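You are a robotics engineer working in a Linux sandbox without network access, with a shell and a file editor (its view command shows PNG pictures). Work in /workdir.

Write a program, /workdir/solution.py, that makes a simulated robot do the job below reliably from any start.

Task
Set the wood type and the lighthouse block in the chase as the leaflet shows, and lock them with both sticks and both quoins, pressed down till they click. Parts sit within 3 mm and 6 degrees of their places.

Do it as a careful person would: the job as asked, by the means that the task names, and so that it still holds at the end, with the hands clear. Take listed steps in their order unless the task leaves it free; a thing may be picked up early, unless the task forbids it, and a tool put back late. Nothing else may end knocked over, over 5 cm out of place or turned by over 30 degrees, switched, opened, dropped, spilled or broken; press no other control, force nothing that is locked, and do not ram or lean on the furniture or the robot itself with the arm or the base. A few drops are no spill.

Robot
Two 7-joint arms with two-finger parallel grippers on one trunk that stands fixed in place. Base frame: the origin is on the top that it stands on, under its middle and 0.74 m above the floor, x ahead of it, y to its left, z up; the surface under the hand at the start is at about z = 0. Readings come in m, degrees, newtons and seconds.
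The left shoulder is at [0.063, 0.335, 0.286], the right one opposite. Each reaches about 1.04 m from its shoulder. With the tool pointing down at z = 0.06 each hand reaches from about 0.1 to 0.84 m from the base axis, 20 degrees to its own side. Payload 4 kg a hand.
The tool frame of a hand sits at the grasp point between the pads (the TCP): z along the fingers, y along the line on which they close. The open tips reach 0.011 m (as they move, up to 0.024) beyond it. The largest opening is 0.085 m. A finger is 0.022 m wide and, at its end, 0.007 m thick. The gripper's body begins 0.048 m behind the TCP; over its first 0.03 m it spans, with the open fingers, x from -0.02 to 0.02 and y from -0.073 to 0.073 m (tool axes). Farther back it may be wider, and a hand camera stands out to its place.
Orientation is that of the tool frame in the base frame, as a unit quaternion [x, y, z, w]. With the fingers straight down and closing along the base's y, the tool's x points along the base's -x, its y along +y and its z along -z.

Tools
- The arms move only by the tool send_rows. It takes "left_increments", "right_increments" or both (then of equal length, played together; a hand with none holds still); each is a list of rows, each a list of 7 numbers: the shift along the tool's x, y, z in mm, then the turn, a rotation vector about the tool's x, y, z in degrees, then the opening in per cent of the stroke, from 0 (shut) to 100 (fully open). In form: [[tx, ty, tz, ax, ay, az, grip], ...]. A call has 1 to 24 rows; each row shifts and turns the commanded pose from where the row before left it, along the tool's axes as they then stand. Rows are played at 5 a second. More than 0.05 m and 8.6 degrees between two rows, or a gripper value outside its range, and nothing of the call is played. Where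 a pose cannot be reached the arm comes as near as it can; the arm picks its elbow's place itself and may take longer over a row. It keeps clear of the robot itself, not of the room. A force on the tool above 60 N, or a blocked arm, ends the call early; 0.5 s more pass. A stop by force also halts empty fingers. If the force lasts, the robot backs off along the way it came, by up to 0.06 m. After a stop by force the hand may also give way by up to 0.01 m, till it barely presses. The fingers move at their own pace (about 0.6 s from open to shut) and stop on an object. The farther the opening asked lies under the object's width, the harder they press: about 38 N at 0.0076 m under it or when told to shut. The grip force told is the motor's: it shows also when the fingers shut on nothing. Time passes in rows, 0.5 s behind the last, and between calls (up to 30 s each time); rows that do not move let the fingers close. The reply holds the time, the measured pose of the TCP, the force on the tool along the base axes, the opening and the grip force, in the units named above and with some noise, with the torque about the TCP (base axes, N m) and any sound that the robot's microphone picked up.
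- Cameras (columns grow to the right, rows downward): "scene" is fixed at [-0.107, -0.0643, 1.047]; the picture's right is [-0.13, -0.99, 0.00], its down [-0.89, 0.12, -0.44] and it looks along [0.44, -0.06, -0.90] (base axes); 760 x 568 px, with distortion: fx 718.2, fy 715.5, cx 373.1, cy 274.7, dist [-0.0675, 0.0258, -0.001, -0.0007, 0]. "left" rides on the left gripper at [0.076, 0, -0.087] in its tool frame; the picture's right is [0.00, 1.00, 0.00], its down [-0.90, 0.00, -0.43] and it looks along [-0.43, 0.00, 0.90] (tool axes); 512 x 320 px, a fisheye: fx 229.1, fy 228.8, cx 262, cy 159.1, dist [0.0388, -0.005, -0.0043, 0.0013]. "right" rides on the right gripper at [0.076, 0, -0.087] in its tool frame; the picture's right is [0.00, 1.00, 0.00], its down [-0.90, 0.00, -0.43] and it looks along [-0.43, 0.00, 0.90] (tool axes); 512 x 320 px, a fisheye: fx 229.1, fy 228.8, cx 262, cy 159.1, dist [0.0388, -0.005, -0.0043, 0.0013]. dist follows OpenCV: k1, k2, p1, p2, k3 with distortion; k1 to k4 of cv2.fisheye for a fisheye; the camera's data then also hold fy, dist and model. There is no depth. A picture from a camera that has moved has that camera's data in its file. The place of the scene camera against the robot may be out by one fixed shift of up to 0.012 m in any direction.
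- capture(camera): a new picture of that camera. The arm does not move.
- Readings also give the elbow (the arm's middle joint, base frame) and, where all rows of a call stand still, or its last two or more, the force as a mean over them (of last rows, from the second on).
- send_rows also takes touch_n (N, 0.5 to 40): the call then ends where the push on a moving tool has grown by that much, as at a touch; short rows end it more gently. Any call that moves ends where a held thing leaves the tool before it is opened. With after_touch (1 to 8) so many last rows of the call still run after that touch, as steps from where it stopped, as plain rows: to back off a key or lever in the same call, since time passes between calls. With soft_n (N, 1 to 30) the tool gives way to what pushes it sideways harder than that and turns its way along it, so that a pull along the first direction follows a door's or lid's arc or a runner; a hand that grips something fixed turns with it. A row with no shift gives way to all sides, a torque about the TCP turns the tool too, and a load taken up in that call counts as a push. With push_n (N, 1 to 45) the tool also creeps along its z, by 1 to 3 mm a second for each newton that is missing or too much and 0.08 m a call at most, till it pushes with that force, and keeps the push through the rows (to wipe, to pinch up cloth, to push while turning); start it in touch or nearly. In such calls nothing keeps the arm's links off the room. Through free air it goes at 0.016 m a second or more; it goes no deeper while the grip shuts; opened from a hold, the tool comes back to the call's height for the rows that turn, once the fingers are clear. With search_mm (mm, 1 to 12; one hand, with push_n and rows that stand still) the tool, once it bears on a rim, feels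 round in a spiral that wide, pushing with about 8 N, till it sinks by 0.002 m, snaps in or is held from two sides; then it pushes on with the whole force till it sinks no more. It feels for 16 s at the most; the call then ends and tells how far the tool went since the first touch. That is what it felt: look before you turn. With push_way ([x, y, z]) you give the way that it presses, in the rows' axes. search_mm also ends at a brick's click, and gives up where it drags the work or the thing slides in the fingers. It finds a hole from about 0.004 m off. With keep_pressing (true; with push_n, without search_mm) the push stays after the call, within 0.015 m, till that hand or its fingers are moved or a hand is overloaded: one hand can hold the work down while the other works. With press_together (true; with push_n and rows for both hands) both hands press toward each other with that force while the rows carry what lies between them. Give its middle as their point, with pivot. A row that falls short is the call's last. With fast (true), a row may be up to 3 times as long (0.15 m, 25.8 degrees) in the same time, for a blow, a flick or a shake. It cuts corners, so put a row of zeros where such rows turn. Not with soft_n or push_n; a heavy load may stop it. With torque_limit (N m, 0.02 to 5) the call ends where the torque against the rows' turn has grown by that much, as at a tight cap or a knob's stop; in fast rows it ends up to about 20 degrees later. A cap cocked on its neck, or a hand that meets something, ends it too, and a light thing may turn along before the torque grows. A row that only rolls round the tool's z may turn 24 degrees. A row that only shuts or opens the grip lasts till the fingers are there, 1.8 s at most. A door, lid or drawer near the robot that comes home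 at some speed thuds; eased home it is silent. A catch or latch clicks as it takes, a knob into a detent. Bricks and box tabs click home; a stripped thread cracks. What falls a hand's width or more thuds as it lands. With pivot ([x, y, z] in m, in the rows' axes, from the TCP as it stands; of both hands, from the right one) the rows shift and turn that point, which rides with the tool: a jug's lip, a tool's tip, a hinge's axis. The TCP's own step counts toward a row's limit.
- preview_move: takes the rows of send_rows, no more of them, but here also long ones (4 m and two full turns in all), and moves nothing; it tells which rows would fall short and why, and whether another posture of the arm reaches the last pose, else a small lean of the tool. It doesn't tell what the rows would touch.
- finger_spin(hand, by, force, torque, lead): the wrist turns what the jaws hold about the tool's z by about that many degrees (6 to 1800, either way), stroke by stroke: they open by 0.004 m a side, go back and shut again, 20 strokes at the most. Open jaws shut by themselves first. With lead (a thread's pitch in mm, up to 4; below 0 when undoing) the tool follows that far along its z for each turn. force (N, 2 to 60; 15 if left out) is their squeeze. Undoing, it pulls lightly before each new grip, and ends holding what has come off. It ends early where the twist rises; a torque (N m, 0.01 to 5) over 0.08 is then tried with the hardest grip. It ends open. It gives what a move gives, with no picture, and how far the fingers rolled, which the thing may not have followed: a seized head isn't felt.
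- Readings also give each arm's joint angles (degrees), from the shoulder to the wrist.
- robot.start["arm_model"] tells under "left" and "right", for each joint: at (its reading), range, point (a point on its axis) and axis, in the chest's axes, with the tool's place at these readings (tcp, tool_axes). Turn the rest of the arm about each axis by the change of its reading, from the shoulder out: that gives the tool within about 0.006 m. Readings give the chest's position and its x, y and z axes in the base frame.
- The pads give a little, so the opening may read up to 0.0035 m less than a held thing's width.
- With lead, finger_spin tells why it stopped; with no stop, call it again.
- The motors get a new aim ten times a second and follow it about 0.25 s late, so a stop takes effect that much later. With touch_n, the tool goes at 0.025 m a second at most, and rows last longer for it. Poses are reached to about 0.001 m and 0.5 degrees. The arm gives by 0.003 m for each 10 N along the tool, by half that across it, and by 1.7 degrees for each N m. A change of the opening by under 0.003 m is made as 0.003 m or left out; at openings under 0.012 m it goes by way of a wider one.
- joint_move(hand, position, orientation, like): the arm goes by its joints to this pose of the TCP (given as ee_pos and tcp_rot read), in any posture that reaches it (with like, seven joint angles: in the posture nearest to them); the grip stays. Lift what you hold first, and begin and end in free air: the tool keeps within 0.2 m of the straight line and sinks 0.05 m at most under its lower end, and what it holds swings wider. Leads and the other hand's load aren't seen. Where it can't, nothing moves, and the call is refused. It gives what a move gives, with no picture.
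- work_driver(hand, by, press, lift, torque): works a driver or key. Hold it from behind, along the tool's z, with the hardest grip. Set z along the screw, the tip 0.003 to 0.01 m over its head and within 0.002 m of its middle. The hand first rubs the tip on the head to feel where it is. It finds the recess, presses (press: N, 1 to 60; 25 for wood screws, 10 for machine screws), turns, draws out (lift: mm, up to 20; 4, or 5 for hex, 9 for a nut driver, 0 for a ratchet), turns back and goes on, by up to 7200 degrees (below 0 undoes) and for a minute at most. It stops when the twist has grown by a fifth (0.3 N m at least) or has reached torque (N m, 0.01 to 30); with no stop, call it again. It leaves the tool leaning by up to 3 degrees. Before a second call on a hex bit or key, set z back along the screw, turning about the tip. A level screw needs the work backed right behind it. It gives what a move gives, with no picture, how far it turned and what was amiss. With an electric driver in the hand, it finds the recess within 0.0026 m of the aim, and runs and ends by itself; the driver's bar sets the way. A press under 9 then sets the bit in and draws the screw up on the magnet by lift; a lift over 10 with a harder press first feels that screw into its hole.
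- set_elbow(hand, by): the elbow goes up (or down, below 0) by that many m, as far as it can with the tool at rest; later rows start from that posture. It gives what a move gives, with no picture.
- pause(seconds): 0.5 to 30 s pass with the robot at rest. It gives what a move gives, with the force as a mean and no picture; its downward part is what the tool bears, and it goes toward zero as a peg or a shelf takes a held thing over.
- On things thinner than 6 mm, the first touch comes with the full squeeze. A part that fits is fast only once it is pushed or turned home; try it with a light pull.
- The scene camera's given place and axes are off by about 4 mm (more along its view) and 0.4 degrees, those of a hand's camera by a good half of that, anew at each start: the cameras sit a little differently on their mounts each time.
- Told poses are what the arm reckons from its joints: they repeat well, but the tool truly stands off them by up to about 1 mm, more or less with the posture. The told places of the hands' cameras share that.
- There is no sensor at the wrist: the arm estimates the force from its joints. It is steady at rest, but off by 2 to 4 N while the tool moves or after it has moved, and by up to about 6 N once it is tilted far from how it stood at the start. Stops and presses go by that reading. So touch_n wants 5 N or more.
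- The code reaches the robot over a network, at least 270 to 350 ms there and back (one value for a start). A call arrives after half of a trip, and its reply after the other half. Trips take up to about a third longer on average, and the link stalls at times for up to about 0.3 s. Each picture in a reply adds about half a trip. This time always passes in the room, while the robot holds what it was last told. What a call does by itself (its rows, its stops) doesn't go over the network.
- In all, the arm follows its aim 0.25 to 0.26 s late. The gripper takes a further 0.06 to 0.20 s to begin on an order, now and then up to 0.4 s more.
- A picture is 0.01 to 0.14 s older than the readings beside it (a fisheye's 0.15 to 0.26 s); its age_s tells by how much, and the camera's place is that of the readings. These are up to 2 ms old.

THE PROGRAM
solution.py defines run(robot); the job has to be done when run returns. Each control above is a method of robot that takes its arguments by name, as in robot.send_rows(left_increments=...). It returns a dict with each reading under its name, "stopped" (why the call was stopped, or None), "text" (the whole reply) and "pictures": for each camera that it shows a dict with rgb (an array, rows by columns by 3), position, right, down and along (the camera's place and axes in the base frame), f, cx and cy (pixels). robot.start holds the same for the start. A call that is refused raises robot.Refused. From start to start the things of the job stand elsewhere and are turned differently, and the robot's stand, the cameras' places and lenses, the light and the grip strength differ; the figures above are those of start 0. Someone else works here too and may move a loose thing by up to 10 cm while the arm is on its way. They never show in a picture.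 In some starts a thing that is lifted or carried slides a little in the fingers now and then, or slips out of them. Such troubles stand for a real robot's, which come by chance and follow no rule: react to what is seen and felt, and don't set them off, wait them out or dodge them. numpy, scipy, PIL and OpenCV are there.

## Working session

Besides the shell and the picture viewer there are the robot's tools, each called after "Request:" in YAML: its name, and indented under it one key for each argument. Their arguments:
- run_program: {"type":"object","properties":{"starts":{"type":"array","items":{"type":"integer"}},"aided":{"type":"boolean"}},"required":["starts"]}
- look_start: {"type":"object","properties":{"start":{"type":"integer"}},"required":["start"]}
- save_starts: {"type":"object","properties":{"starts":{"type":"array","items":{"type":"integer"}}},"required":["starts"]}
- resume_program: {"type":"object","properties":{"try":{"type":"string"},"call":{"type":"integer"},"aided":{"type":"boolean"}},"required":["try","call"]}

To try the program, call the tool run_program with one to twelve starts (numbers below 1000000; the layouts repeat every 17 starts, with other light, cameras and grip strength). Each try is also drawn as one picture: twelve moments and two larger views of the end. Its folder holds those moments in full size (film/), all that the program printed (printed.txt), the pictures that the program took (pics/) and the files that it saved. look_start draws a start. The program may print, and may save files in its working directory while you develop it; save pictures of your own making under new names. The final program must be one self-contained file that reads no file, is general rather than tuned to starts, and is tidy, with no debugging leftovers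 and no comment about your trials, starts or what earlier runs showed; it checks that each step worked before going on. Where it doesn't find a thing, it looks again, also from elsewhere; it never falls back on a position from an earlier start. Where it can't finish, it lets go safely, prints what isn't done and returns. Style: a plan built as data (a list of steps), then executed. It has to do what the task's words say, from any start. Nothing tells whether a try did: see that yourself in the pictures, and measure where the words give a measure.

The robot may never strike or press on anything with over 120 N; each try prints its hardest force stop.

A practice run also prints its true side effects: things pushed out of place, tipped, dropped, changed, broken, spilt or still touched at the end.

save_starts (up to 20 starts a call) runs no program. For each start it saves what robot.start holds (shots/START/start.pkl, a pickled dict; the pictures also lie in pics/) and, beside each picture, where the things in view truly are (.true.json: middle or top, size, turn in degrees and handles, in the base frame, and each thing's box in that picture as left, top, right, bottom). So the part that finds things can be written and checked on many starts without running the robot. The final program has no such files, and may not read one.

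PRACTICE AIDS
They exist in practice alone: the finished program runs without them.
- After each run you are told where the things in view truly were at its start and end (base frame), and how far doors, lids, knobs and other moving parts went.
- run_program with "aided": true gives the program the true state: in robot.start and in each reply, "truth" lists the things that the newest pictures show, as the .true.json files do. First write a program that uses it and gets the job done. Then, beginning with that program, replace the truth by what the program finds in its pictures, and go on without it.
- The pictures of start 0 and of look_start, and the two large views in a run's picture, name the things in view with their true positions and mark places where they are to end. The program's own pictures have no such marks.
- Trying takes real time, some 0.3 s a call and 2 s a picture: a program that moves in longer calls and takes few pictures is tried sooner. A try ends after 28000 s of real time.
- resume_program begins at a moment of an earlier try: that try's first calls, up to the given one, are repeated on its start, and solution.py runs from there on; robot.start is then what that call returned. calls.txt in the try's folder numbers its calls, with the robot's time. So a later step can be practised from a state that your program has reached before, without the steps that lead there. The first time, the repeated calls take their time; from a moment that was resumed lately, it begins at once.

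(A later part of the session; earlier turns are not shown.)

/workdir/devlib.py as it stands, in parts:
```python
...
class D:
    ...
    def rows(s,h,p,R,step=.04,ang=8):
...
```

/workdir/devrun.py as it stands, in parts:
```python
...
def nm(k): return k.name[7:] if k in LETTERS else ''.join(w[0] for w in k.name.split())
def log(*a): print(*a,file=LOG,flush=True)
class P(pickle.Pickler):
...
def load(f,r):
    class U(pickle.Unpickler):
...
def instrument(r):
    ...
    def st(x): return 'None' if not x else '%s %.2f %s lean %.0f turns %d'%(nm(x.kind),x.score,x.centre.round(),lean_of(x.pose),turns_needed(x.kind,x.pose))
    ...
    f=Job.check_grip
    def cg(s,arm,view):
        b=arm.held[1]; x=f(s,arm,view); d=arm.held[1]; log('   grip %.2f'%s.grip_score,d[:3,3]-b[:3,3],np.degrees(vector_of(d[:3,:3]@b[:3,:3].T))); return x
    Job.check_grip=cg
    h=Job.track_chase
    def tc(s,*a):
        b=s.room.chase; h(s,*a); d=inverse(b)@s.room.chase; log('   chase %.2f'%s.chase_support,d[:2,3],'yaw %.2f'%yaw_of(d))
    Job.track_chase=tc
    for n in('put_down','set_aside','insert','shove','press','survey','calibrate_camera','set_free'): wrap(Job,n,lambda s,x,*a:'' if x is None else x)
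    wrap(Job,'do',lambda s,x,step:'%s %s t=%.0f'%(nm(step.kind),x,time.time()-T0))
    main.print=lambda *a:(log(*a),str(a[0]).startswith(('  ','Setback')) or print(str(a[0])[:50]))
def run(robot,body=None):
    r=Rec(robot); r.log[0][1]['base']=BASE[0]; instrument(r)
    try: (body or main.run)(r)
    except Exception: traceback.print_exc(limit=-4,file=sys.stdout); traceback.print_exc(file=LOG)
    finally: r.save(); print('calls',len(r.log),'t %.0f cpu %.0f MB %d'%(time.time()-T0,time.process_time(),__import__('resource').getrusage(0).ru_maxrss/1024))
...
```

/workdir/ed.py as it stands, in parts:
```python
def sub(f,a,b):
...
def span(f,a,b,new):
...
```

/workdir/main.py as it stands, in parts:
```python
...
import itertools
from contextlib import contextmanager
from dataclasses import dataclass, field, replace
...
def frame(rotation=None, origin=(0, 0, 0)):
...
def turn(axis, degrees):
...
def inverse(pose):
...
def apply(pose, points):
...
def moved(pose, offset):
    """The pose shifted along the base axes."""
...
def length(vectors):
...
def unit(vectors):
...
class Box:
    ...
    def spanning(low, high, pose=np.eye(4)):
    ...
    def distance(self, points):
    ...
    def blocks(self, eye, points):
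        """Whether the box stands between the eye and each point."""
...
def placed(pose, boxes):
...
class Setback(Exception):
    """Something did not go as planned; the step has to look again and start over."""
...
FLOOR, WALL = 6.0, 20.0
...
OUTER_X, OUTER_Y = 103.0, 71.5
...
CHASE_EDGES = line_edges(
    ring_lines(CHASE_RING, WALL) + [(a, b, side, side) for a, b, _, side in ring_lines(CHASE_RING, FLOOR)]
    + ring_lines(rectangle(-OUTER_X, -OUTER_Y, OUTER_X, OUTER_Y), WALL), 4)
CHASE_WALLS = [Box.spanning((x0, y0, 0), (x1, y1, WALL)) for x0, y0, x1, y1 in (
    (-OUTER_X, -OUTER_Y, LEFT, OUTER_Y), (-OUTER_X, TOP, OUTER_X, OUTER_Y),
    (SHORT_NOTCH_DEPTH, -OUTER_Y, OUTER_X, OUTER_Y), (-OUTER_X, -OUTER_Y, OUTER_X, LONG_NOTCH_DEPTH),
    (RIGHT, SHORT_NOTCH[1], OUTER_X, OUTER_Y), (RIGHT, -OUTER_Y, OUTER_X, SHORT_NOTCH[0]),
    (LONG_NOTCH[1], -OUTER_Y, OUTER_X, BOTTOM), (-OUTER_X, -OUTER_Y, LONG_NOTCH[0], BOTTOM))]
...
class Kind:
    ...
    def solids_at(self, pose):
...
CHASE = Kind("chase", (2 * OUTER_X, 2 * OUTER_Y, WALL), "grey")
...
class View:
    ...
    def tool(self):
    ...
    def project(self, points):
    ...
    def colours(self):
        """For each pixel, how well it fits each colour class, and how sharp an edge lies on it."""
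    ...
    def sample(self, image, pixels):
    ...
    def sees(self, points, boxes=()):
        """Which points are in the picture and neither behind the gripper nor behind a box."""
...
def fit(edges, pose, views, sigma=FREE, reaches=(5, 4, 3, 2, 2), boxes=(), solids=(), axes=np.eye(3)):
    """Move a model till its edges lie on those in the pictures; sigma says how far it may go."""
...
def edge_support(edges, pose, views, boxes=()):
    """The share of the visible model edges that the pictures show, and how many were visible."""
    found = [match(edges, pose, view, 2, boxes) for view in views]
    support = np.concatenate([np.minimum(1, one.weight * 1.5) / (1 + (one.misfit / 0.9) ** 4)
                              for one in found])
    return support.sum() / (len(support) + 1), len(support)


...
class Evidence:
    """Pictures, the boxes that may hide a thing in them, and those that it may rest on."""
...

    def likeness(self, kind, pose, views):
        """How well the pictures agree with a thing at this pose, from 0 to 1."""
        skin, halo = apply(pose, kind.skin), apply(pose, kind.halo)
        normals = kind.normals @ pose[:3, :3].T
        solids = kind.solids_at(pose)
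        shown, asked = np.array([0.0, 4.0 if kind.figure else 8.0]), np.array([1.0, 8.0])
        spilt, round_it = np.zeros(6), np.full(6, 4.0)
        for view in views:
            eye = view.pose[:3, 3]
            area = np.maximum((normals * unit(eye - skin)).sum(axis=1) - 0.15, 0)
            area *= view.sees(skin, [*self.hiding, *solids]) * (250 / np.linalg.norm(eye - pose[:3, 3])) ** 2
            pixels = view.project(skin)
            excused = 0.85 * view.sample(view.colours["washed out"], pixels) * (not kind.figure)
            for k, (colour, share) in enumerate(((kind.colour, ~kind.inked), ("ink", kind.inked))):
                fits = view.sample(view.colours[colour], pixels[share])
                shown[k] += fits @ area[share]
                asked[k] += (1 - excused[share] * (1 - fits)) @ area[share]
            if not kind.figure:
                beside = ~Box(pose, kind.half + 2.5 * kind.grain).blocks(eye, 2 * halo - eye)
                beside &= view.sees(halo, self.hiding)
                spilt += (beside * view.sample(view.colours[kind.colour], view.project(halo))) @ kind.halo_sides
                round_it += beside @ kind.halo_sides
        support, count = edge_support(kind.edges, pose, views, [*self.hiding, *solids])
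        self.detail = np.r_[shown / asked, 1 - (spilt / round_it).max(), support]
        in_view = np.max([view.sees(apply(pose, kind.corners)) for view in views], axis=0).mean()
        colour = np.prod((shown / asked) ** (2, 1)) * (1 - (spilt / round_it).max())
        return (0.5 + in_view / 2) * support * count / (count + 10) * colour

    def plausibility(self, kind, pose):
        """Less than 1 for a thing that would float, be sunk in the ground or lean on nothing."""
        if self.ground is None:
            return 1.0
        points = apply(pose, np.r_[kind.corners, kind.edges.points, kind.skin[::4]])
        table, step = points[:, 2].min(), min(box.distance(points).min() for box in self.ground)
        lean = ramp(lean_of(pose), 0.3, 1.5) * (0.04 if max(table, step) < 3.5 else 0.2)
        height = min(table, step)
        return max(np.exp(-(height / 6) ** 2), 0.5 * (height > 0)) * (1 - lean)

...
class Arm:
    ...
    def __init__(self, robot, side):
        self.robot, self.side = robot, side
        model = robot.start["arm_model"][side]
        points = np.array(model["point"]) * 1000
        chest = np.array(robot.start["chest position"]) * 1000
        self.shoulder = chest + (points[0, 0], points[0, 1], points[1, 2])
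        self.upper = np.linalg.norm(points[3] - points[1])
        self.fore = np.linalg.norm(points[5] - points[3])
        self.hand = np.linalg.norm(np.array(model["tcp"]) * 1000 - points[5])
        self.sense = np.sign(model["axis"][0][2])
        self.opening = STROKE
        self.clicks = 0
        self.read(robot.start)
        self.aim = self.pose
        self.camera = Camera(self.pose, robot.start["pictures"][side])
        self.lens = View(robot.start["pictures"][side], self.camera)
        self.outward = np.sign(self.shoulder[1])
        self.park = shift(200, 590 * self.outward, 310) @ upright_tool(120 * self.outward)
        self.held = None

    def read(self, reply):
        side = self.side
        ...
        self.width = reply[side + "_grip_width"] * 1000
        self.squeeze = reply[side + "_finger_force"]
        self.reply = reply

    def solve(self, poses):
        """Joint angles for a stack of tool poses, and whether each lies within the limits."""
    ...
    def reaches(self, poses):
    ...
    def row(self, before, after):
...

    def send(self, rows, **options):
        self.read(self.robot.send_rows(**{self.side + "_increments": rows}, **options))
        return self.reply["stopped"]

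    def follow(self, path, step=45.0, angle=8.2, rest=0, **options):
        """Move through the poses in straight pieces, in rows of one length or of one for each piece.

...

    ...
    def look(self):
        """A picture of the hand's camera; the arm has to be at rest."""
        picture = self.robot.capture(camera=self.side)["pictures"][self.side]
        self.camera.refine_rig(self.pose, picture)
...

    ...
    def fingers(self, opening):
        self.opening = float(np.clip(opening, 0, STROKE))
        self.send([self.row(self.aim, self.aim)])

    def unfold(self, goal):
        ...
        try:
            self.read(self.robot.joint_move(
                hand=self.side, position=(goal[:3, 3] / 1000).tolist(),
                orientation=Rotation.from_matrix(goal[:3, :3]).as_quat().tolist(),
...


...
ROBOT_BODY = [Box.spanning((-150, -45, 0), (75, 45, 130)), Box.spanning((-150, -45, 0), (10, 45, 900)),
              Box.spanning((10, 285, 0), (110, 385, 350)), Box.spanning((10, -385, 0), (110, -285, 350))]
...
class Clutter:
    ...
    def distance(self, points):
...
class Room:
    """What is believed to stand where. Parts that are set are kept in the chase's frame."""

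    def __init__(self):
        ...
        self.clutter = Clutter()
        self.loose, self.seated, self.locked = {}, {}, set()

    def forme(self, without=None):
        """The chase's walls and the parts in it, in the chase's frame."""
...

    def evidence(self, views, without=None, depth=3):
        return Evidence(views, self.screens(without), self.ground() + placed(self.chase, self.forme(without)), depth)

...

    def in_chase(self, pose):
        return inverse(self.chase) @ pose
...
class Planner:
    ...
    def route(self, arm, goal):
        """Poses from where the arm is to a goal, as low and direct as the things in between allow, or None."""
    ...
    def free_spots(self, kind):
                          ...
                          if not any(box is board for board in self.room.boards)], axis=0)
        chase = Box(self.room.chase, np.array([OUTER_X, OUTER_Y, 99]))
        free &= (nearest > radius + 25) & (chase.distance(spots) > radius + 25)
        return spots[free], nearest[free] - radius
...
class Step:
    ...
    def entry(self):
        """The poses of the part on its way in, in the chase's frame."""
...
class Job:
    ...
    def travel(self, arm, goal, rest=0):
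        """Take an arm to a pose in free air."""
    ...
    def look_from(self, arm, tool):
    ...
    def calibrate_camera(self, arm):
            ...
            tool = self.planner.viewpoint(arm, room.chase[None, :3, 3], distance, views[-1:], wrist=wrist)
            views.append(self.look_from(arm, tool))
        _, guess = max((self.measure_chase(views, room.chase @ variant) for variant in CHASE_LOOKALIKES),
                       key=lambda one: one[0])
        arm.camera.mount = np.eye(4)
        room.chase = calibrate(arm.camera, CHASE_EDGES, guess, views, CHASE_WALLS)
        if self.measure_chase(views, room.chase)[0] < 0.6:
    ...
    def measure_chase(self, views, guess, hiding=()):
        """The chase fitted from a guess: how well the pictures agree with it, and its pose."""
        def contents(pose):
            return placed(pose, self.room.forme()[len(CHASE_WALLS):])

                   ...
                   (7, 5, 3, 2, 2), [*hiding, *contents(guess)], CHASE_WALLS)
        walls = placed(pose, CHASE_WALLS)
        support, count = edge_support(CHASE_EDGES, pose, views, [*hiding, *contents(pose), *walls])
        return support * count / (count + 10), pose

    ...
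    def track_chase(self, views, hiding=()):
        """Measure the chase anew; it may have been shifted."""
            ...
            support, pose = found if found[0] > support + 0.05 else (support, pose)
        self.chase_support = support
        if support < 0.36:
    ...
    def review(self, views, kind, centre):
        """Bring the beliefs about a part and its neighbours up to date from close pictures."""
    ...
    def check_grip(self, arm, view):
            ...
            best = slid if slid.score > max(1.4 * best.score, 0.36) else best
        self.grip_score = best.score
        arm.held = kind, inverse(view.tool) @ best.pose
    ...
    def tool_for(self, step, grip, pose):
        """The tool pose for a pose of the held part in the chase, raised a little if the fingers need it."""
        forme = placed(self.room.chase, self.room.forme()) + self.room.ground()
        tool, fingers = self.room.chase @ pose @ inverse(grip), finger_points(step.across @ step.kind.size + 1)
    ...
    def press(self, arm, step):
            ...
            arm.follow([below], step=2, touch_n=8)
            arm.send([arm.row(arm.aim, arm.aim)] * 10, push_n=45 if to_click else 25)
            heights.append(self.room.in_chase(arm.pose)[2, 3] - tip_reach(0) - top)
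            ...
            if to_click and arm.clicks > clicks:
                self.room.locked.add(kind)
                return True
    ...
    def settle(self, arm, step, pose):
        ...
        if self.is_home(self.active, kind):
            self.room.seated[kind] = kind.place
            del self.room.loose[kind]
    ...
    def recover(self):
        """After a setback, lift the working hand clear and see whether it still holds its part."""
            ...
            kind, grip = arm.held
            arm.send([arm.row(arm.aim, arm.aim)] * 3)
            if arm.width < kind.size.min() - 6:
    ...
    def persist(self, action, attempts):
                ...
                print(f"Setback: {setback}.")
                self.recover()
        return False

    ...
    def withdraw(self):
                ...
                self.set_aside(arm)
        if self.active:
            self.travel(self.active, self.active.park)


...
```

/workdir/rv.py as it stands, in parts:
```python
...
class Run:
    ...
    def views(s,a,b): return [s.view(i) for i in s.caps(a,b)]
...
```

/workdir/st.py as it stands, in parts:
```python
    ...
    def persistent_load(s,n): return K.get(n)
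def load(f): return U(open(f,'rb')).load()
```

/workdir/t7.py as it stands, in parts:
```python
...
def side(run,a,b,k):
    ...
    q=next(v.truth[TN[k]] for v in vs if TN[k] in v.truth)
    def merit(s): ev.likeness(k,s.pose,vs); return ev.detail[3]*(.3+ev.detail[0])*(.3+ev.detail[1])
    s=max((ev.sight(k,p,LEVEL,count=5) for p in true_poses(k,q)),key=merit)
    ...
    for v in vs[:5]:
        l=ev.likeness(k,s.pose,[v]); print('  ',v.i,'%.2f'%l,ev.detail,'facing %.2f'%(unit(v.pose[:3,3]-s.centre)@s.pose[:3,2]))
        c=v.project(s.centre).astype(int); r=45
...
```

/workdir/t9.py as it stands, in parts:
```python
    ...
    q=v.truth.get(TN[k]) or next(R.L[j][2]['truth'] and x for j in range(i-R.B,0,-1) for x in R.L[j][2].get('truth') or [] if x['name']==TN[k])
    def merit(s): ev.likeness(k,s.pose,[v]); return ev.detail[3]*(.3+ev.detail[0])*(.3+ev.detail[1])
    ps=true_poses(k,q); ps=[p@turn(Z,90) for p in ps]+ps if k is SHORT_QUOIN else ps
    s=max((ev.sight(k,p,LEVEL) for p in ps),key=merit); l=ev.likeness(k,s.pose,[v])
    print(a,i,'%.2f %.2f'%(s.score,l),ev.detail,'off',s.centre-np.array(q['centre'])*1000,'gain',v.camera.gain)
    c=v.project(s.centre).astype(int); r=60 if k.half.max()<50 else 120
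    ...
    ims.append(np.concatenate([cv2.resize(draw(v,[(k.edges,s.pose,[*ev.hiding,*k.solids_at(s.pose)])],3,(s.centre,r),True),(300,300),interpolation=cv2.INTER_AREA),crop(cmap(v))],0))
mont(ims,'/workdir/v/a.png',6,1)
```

```bash
cd /workdir && cat > e1.py <<'E'
from ed import *
span('c_w_find','''    def likeness(self''','''    def plausibility(''','''    def colour_fit(self, kind, pose, views):
        """The shares of a thing's bare and inked surface that show the right colour."""
        skin, normals = apply(pose, kind.skin), kind.normals @ pose[:3, :3].T
        shown, asked = np.array([0.0, 4.0 if kind.figure else 8.0]), np.array([1.0, 8.0])
        for view in views:
            eye, pixels = view.pose[:3, 3], view.project(skin)
            area = np.maximum((normals * unit(eye - skin)).sum(axis=1) - 0.15, 0)
            area *= view.sees(skin, [*self.hiding, *kind.solids_at(pose)]) * (250 / length(eye - pose[:3, 3])) ** 2
            excused = 0.85 * view.sample(view.colours["washed out"], pixels) * (not kind.figure)
            for k, (colour, share) in enumerate(((kind.colour, ~kind.inked), ("ink", kind.inked))):
                fits = view.sample(view.colours[colour], pixels[share])
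                shown[k] += fits @ area[share]
                asked[k] += (1 - excused[share] * (1 - fits)) @ area[share]
        return shown / asked

    def spill(self, kind, pose, views):
        """How much a thing's colour goes on beyond one of its sides, as it would on a larger thing."""
        halo, spilt, asked = apply(pose, kind.halo), np.zeros(6), np.full(6, 4.0)
        for view in views:
            eye = view.pose[:3, 3]
            beside = ~Box(pose, kind.half + 2.5 * kind.grain).blocks(eye, 2 * halo - eye)
            beside &= view.sees(halo, self.hiding)
            spilt += (beside * view.sample(view.colours[kind.colour], view.project(halo))) @ kind.halo_sides
            asked += beside @ kind.halo_sides
        return (spilt / asked).max()

    def likeness(self, kind, pose, views):
        """How well the pictures agree with a thing at this pose, from 0 to 1."""
        bare, inked = self.colour_fit(kind, pose, views)
        spill = 0 if kind.figure else self.spill(kind, pose, views)
        support = edge_support(kind.edges, pose, views, [*self.hiding, *kind.solids_at(pose)])
        in_view = np.max([view.sees(apply(pose, kind.corners)) for view in views], axis=0).mean()
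        return (0.5 + in_view / 2) * support * bare ** 2 * inked * (1 - spill)

''')
sub('c_view','''"""The share of the visible model edges that the pictures show, and how many were visible."""''','''"""The share of the visible model edges that the pictures show; less where few are visible."""''')
sub('c_view','return support.sum() / (len(support) + 1), len(support)','return support.sum() / (len(support) + 11)')
sub('h_job','''        walls = placed(pose, CHASE_WALLS)
        support, count = edge_support(CHASE_EDGES, pose, views, [*hiding, *contents(pose), *walls])
        return support * count / (count + 10), pose''','''        return edge_support(CHASE_EDGES, pose, views, [*hiding, *placed(pose, self.room.forme())]), pose''')
span('h_job','''        def contents(pose):''','''        return edge_support(CHASE''','''        contents = placed(guess, self.room.contents())
        pose = fit(CHASE_EDGES, moved(guess, (0, 0, -guess[2, 3])), views, (6, 6, 0.1, 0.02, 0.02, 10),
                   (7, 5, 3, 2, 2), [*hiding, *contents], CHASE_WALLS)
''')
span('e_room','''    def forme(self''','''    def evidence(''','''    def contents(self, without=None):
        """The parts that are set, as boxes in the chase's frame."""
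        return [solid for kind in self.seated if kind is not without for solid in kind.solids_at(kind.place)]

    def forme(self, pose=None, without=None):
        """The chase's walls and the parts in it."""
        return placed(self.chase if pose is None else pose, CHASE_WALLS + self.contents(without))

    def ground(self):
        return [*self.boards, Box.spanning((-OUTER_X, -OUTER_Y, -40), (OUTER_X, OUTER_Y, FLOOR), self.chase)]

    def screens(self, without=None):
        """What may hide a loose part from a camera."""
        return [*self.easel, *ROBOT_BODY, *self.forme(without=without)]

''')
sub('e_room','self.ground() + placed(self.chase, self.forme(without))','self.ground() + self.forme(without=without)')
sub('e_room','''"""What is believed to stand where. Parts that are set are kept in the chase's frame."""''','''"""What is believed to stand where."""''')
sub('e_room','self.loose, self.seated, self.locked = {}, {}, set()','self.loose, self.seated, self.locked = {}, [], []')
sub('e_room','''    def in_chase(self, pose):''','''    def beside_chase(self, points):
        """How far points are, seen from above, outside the chase's rim."""
        return Box(self.chase, np.array([OUTER_X, OUTER_Y, 999])).distance(points)

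    def in_chase(self, pose):''')
sub('f_plan','''        chase = Box(self.room.chase, np.array([OUTER_X, OUTER_Y, 99]))
''','')
sub('f_plan','chase.distance(spots) > radius','self.room.beside_chase(spots) > radius')
s=open('/workdir/src/h_job.py').read()
s=s.replace('*placed(pose, self.room.forme())','*self.room.forme(pose)').replace('placed(self.room.chase, self.room.forme())','self.room.forme()')
s=s.replace('self.room.locked.add(kind)','self.room.locked.append(kind)').replace('self.room.seated[kind] = kind.place','self.room.seated.append(kind)')
s='\n'.join(l for l in s.split('\n') if 'print("  ' not in l and 'self.chase_support' not in l and 'self.grip_score' not in l)
open('/workdir/src/h_job.py','w').write(s)
# refusals
span('d_arm','''    def send(self''','''    def follow(''','''    def call(self, control, **arguments):
        try:
            return getattr(self.robot, control)(**arguments)
        except self.robot.Refused as refusal:
            raise Setback(f"the {self.side} arm refused: {refusal}") from refusal

    def send(self, rows, **options):
        """Play rows. Returns why the arm stopped early, if it did."""
        reply = self.call("send_rows", **{self.side + "_increments": rows}, **options)
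        self.read(reply)
        return reply["stopped"]

    def stay(self, rows, **options):
        return self.send([self.row(self.aim, self.aim)] * rows, **options)

''')
sub('d_arm','''        self.reply = reply
''','')
sub('d_arm','''        self.squeeze = reply[side + "_finger_force"]
''','')
sub('d_arm','self.robot.capture(camera=self.side)','self.call("capture", camera=self.side)')
sub('d_arm','self.send([self.row(self.aim, self.aim)])\n','self.stay(1)\n')
span('d_arm','''        try:
            self.read(self.robot.joint_move(''','''        self.aim = self.pose''','''        self.read(self.call("joint_move", hand=self.side, position=(goal[:3, 3] / 1000).tolist(),
                            orientation=Rotation.from_matrix(goal[:3, :3]).as_quat().tolist(),
                            like=self.solve(goal)[0][0].tolist()))
''')
sub('h_job','arm.send([arm.row(arm.aim, arm.aim)] * 10, push_n','arm.stay(10, push_n')
sub('h_job','arm.send([arm.row(arm.aim, arm.aim)] * 3)','arm.stay(3)')
sub('h_job','''                self.recover()
''','''                with suppress(Setback):
                    self.recover()
''')
sub('a_geom','import contextmanager','import contextmanager, suppress')
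sub('h_job','''        if self.active:
            self.travel(self.active, self.active.park)
''','''        if self.active and self.room.chase is not None:
            self.travel(self.active, self.active.park)
''')
sub('h_job','''            views.append(self.look_from(arm, tool))
            self.review(''','''            views.append(self.look_from(arm, tool))
            if self.room.beside_chase(prior.centre) < 10:
                with suppress(Setback):
                    self.track_chase(views, [prior.box])
            self.review(''')
E
python e1.py && python build.py && python - <<'E'
s=open('/workdir/devrun.py').read()
s=s.replace("log('   grip %.2f'%s.grip_score,","log('   grip %.2f'%Evidence([view]).likeness(arm.held[0],view.tool@d,[view]),")
s=s.replace("log('   chase %.2f'%s.chase_support,d[:2,3]","log('   chase %.2f'%edge_support(CHASE_EDGES,s.room.chase,a[0],[*(a[1] if len(a)>1 else []),*s.room.forme()]),d[:2,3]")
s=s.replace("    for n in('put_down'","""    ff=Job.feel
    def fe(s,arm,goal,way,*a,**k):
        try: return ff(s,arm,goal,way,*a,**k)
        finally: log('  felt',np.round(inverse(s.room.chase)[:3,:3]@way),round((arm.pose[:3,3]-goal[:3,3])@way,1))
    Job.feel=fe
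    mp=Job.misplacement
    def mis(s,k,pose):
        o,a=mp(s,k,pose)
        if length(o)<60: log('  off',nm(k),o,round(a,1))
        return o,a
    Job.misplacement=mis
    if os.path.exists('/workdir/faults.txt'): faults()
    for n in('is_home','put_down'""")
s=s.replace("def run(robot,body","""def faults():
    \"\"\"practice only: let go of parts over the chase, to try out the recovery\"\"\"
    ins=Job.insert; done=set(); P=float(open('/workdir/faults.txt').read()); rng=[None]
    def insert(s,arm,step):
        if rng[0] is None: rng[0]=np.random.default_rng(int(abs(s.room.chase[0,3])*100)); 
        r=rng[0]
        if step.kind not in done:
            done.add(step.kind)
            if r.random()<P:
                hover=moved(s.tool_for(step,arm.held[1],step.entry()[0]),(0,0,22))
                for _ in range(30):
                    t=frame((turn(Z,r.uniform(-50,50))@hover)[:3,:3],apply(s.room.chase,(r.uniform(-105,105),r.uniform(-75,75),hover[2,3]+r.uniform(0,15))))
                    if arm.reaches([t]) and s.planner.route(arm,t): break
                s.travel(arm,t); arm.fingers(arm.width+25); arm.opening=0; log('FAULT drop at',s.room.in_chase(t)[:3,3])
                raise Setback('let go on purpose')
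        return ins(s,arm,step)
    Job.insert=insert
def run(robot,body""")
open('/workdir/devrun.py','w').write(s)
s=open('/workdir/st.py').read()
s=s.replace("def load(f): return U(open(f,'rb')).load()","""def load(f):
    j=U(open(f,'rb')).load(); j.room.seated=list(j.room.seated); j.room.locked=list(j.room.locked); return j
_lk=Evidence.likeness
def terms(s,k,p,vs): return np.r_[s.colour_fit(k,p,vs),1 if k.figure else 1-s.spill(k,p,vs),edge_support(k.edges,p,vs,[*s.hiding,*k.solids_at(p)])]""")
open('/workdir/st.py','w').write(s)
for f in('t7.py','t9.py'):
    s=open('/workdir/'+f).read()
    s=s.replace("ev.likeness(k,s.pose,vs); return","ev.detail=terms(ev,k,s.pose,vs); return").replace("ev.likeness(k,s.pose,[v]); return","ev.detail=terms(ev,k,s.pose,[v]); return").replace("l,ev.detail","l,terms(ev,k,s.pose,[v])").replace("l),ev.detail","l),terms(ev,k,s.pose,[v])")
    open('/workdir/'+f,'w').write(s)
E
python -m pyflakes main.py 2>&1 | head; python t2.py 005_start0; python t12.py | head -3; python t9.py 015_start10:422:lq; grep -n "\.reply\|squeeze\|forme(" main.py | cut -c1-140; echo 0.35 > faults.txt
```

```text
python3.13: No module named pyflakes
start0 leaf 0.23 [ 38. -92.] 12s W 0.64; O 0.60; L 0.51; E 0.23 t180/90; D 0.64; I 0.43; T 0.62; lb 0.54; ls 0.59; ss 0.52; lq 0.57; sq 0.58; 
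0.6144879709594354 [388.09 -75.33   7.  ]
None 1.673262119293213
left [array([ 384.29, -134.21,   84.03]), array([ 384.29, -134.21,   27.03]), array([ 386.48, -100.28,   27.03]), array([ 386.22, -104.27,   27.03]), array([ 386.22, -104.27,   84.03])] 6.088242053985596
015_start10:422:lq 423 0.61 0.61 [0.93 1.   1.   0.7 ] off [-0.72  1.73 -0.  ] gain [0.97 1.   1.07]
1139:    def forme(self, pose=None, without=None):
1148:        return [*self.easel, *ROBOT_BODY, *self.forme(without=without)]
1151:        return Evidence(views, self.screens(without), self.ground() + self.forme(without=without), depth)
1153:    def spots_on_forme(self, near, radius):
1678:            found = evidence.find_parts(self.wanted(), self.room.spots_on_forme(self.room.chase[:3, 3], 200), found)
1698:        return edge_support(CHASE_EDGES, pose, views, [*hiding, *self.room.forme(pose)]), pose
1734:            found += evidence.find_parts([kind], room.spots_on_forme(centre, 90), others)
1867:        forme = self.room.forme() + self.room.ground()
1921:        forme = self.room.forme()
```

```bash
cd /workdir && ls && cat faults.txt && cat solution.py && wc -l main.py src/*.py devrun.py && cat sm.sh && ls runs 2>/dev/null | tail
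```

```text
__pycache__
bak016
build.py
cam.py
cs.py
cs2.py
cs3.py
devlib.py
devrun.py
ds.py
dv.py
e1.py
ed.py
faults.txt
hand.py
kin.py
last.sh
lg.py
main.py
mont.py
par.sh
pic.py
pics
rec.py
rp
runs
rv.py
shots
slip.py
sm.sh
solution.py
src
st.py
start0
t1.py
t10.py
t11.py
t12.py
t13.py
t2.py
t3.py
t4.py
t5.py
t6.py
t7.py
t8.py
t9.py
t_chase.py
tr.py
truth.py
v
0.35
import sys; sys.path.insert(0,'/workdir')
import devrun
def run(robot):
    devrun.run(robot)
  2089 main.py
   141 src/a_geom.py
   210 src/b_parts.py
   239 src/c_view.py
   270 src/c_w_find.py
   182 src/d_arm.py
   132 src/e_room.py
   300 src/f_plan.py
    70 src/g_steps.py
   545 src/h_job.py
    93 devrun.py
  4271 total
# summary of a batch: sm.sh 014
for R in $(ls -d /workdir/runs/$1_start* | sort -V); do echo "== ${R##*/}: $(grep -c 'do .* True' $R/trace.txt) set; $(grep ' do ' $R/trace.txt | tail -1)"; grep -B1 -h '^Setback\|Error' $R/trace.txt | grep -v '^--' | sed 's/the commanded pose.*//; s/Setback: //; s/ SETBACK//; s/was stopped: stopped in row [0-9]* ([a-z]* hand)//' | paste - - | awk '{k=$0; sub(/^[0-9-]* /,"",k); if(k==p){n++}else{if(n>0)print "      (+" n ")"; n=0; print "  " substr($0,1,130)}; p=k} END{if(n>0)print "      (+" n ")"}' | head -${2:-12}; done
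016_start0
016_start12
016_start15
016_start27
016_start30
016_start31
016_start35
016_start36
016_start37
016_start41
```

```bash
cd /workdir && cat devrun.py
```

```text
import sys,time,traceback,pickle,copy,glob,os; sys.path.insert(0,'/workdir')
import main; from main import *; from rec import Rec
np.set_printoptions(precision=1,suppress=True,linewidth=200)
LOG=open('trace.txt','w'); T0=time.time(); JOB=[None]; BASE=[0]
def nm(k): return k.name[7:] if k in LETTERS else ''.join(w[0] for w in k.name.split())
def log(*a): print(*a,file=LOG,flush=True)
class P(pickle.Pickler):
    def persistent_id(s,o):
        if isinstance(o,Kind) and o in PARTS: return o.name
        if isinstance(o,Rec): return 'robot'
def dump(job,f):

    with open(f,'wb') as o: P(o).dump(job)

def load(f,r):
    class U(pickle.Unpickler):
        def persistent_load(s,n): return r if n=='robot' else next(k for k in PARTS if k.name==n)
    job=U(open(f,'rb')).load(); JOB[0]=job; return job
def instrument(r):
    N=lambda:len(r.log)-1+BASE[0]
    def tag():
        j=JOB[0]
        return j and dict(chase=j.room.chase,held={a.side:(a.held[0].name,a.held[1]) for a in j.arms if a.held},aim={a.side:a.aim for a in j.arms})
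    r.tagger=tag
    def wrap(cls,name,after):
        f=getattr(cls,name,None)
        if f is None: return
        def g(s,*a,**k):
            n=N()
            if cls is Job: JOB[0]=s
            if name=='do': dump(s,'state_%d.pkl'%n)
            try: x=f(s,*a,**k)
            except Setback as e: log('%d-%d'%(n,N()),name,'SETBACK'); raise
            log('%d-%d'%(n,N()),name,after(s,x,*a)); return x
        setattr(cls,name,g)
    def st(x): return 'None' if not x else '%s %.2f %s lean %.0f turns %d'%(nm(x.kind),x.score,x.centre.round(),lean_of(x.pose),turns_needed(x.kind,x.pose))
    wrap(Job,'find_loose',lambda s,x,*a:' '.join('%s%.2f'%(nm(k),v.score) for k,v in s.room.loose.items())+' t=%.0f'%(time.time()-T0))
    wrap(Job,'inspect',lambda s,x,*a:st(x))
    wrap(Job,'pick',lambda s,x,arm,si,g:'%s w %.1f/%.1f tz %.2f'%(arm.side,arm.width,g.width,arm.pose[2,2]))
    f=Job.check_grip
    def cg(s,arm,view):
        b=arm.held[1]; x=f(s,arm,view); d=arm.held[1]; log('   grip %.2f'%Evidence([view]).likeness(arm.held[0],view.tool@d,[view]),d[:3,3]-b[:3,3],np.degrees(vector_of(d[:3,:3]@b[:3,:3].T))); return x
    Job.check_grip=cg
    h=Job.track_chase
    def tc(s,*a):
        b=s.room.chase; h(s,*a); d=inverse(b)@s.room.chase; log('   chase %.2f'%edge_support(CHASE_EDGES,s.room.chase,a[0],[*(a[1] if len(a)>1 else []),*s.room.forme()]),d[:2,3],'yaw %.2f'%yaw_of(d))
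    Job.track_chase=tc
    ff=Job.feel
    def fe(s,arm,goal,way,*a,**k):
        try: return ff(s,arm,goal,way,*a,**k)
        finally: log('  felt',np.round(inverse(s.room.chase)[:3,:3]@way),round((arm.pose[:3,3]-goal[:3,3])@way,1))
    Job.feel=fe
    mp=Job.misplacement
    def mis(s,k,pose):
        o,a=mp(s,k,pose)
        if length(o)<60: log('  off',nm(k),o,round(a,1))
        return o,a
    Job.misplacement=mis
    if os.path.exists('/workdir/faults.txt'): faults()
    for n in('is_home','put_down','set_aside','insert','shove','press','survey','calibrate_camera','set_free'): wrap(Job,n,lambda s,x,*a:'' if x is None else x)
    wrap(Job,'do',lambda s,x,step:'%s %s t=%.0f'%(nm(step.kind),x,time.time()-T0))
    main.print=lambda *a:(log(*a),str(a[0]).startswith(('  ','Setback')) or print(str(a[0])[:50]))
def faults():
    """practice only: let go of parts over the chase, to try out the recovery"""
    ins=Job.insert; done=set(); P=float(open('/workdir/faults.txt').read()); rng=[None]
    def insert(s,arm,step):
        if rng[0] is None: rng[0]=np.random.default_rng(int(abs(s.room.chase[0,3])*100)); 
        r=rng[0]
        if step.kind not in done:
            done.add(step.kind)
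            if r.random()<P:
                hover=moved(s.tool_for(step,arm.held[1],step.entry()[0]),(0,0,22))
                for _ in range(30):
                    t=frame((turn(Z,r.uniform(-50,50))@hover)[:3,:3],apply(s.room.chase,(r.uniform(-105,105),r.uniform(-75,75),hover[2,3]+r.uniform(0,15))))
                    if arm.reaches([t]) and s.planner.route(arm,t): break
                s.travel(arm,t); arm.fingers(arm.width+25); arm.opening=0; log('FAULT drop at',s.room.in_chase(t)[:3,3])
                raise Setback('let go on purpose')
        return ins(s,arm,step)
    Job.insert=insert
def run(robot,body=None):
    r=Rec(robot); r.log[0][1]['base']=BASE[0]; instrument(r)
    try: (body or main.run)(r)
    except Exception: traceback.print_exc(limit=-4,file=sys.stdout); traceback.print_exc(file=LOG)
    finally: r.save(); print('calls',len(r.log),'t %.0f cpu %.0f MB %d'%(time.time()-T0,time.process_time(),__import__('resource').getrusage(0).ru_maxrss/1024))
def resume(robot,state,count=99,prepare=None):
    BASE[0]=int(state.split('_')[-1][:-4])
    def body(r):
        job=load(state,r)
        if prepare: prepare(job)
        for step in [s for s in PLAN if s.kind not in job.room.seated][:count]:
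            if not job.do(step): break
        job.withdraw()
    run(robot,body)
```

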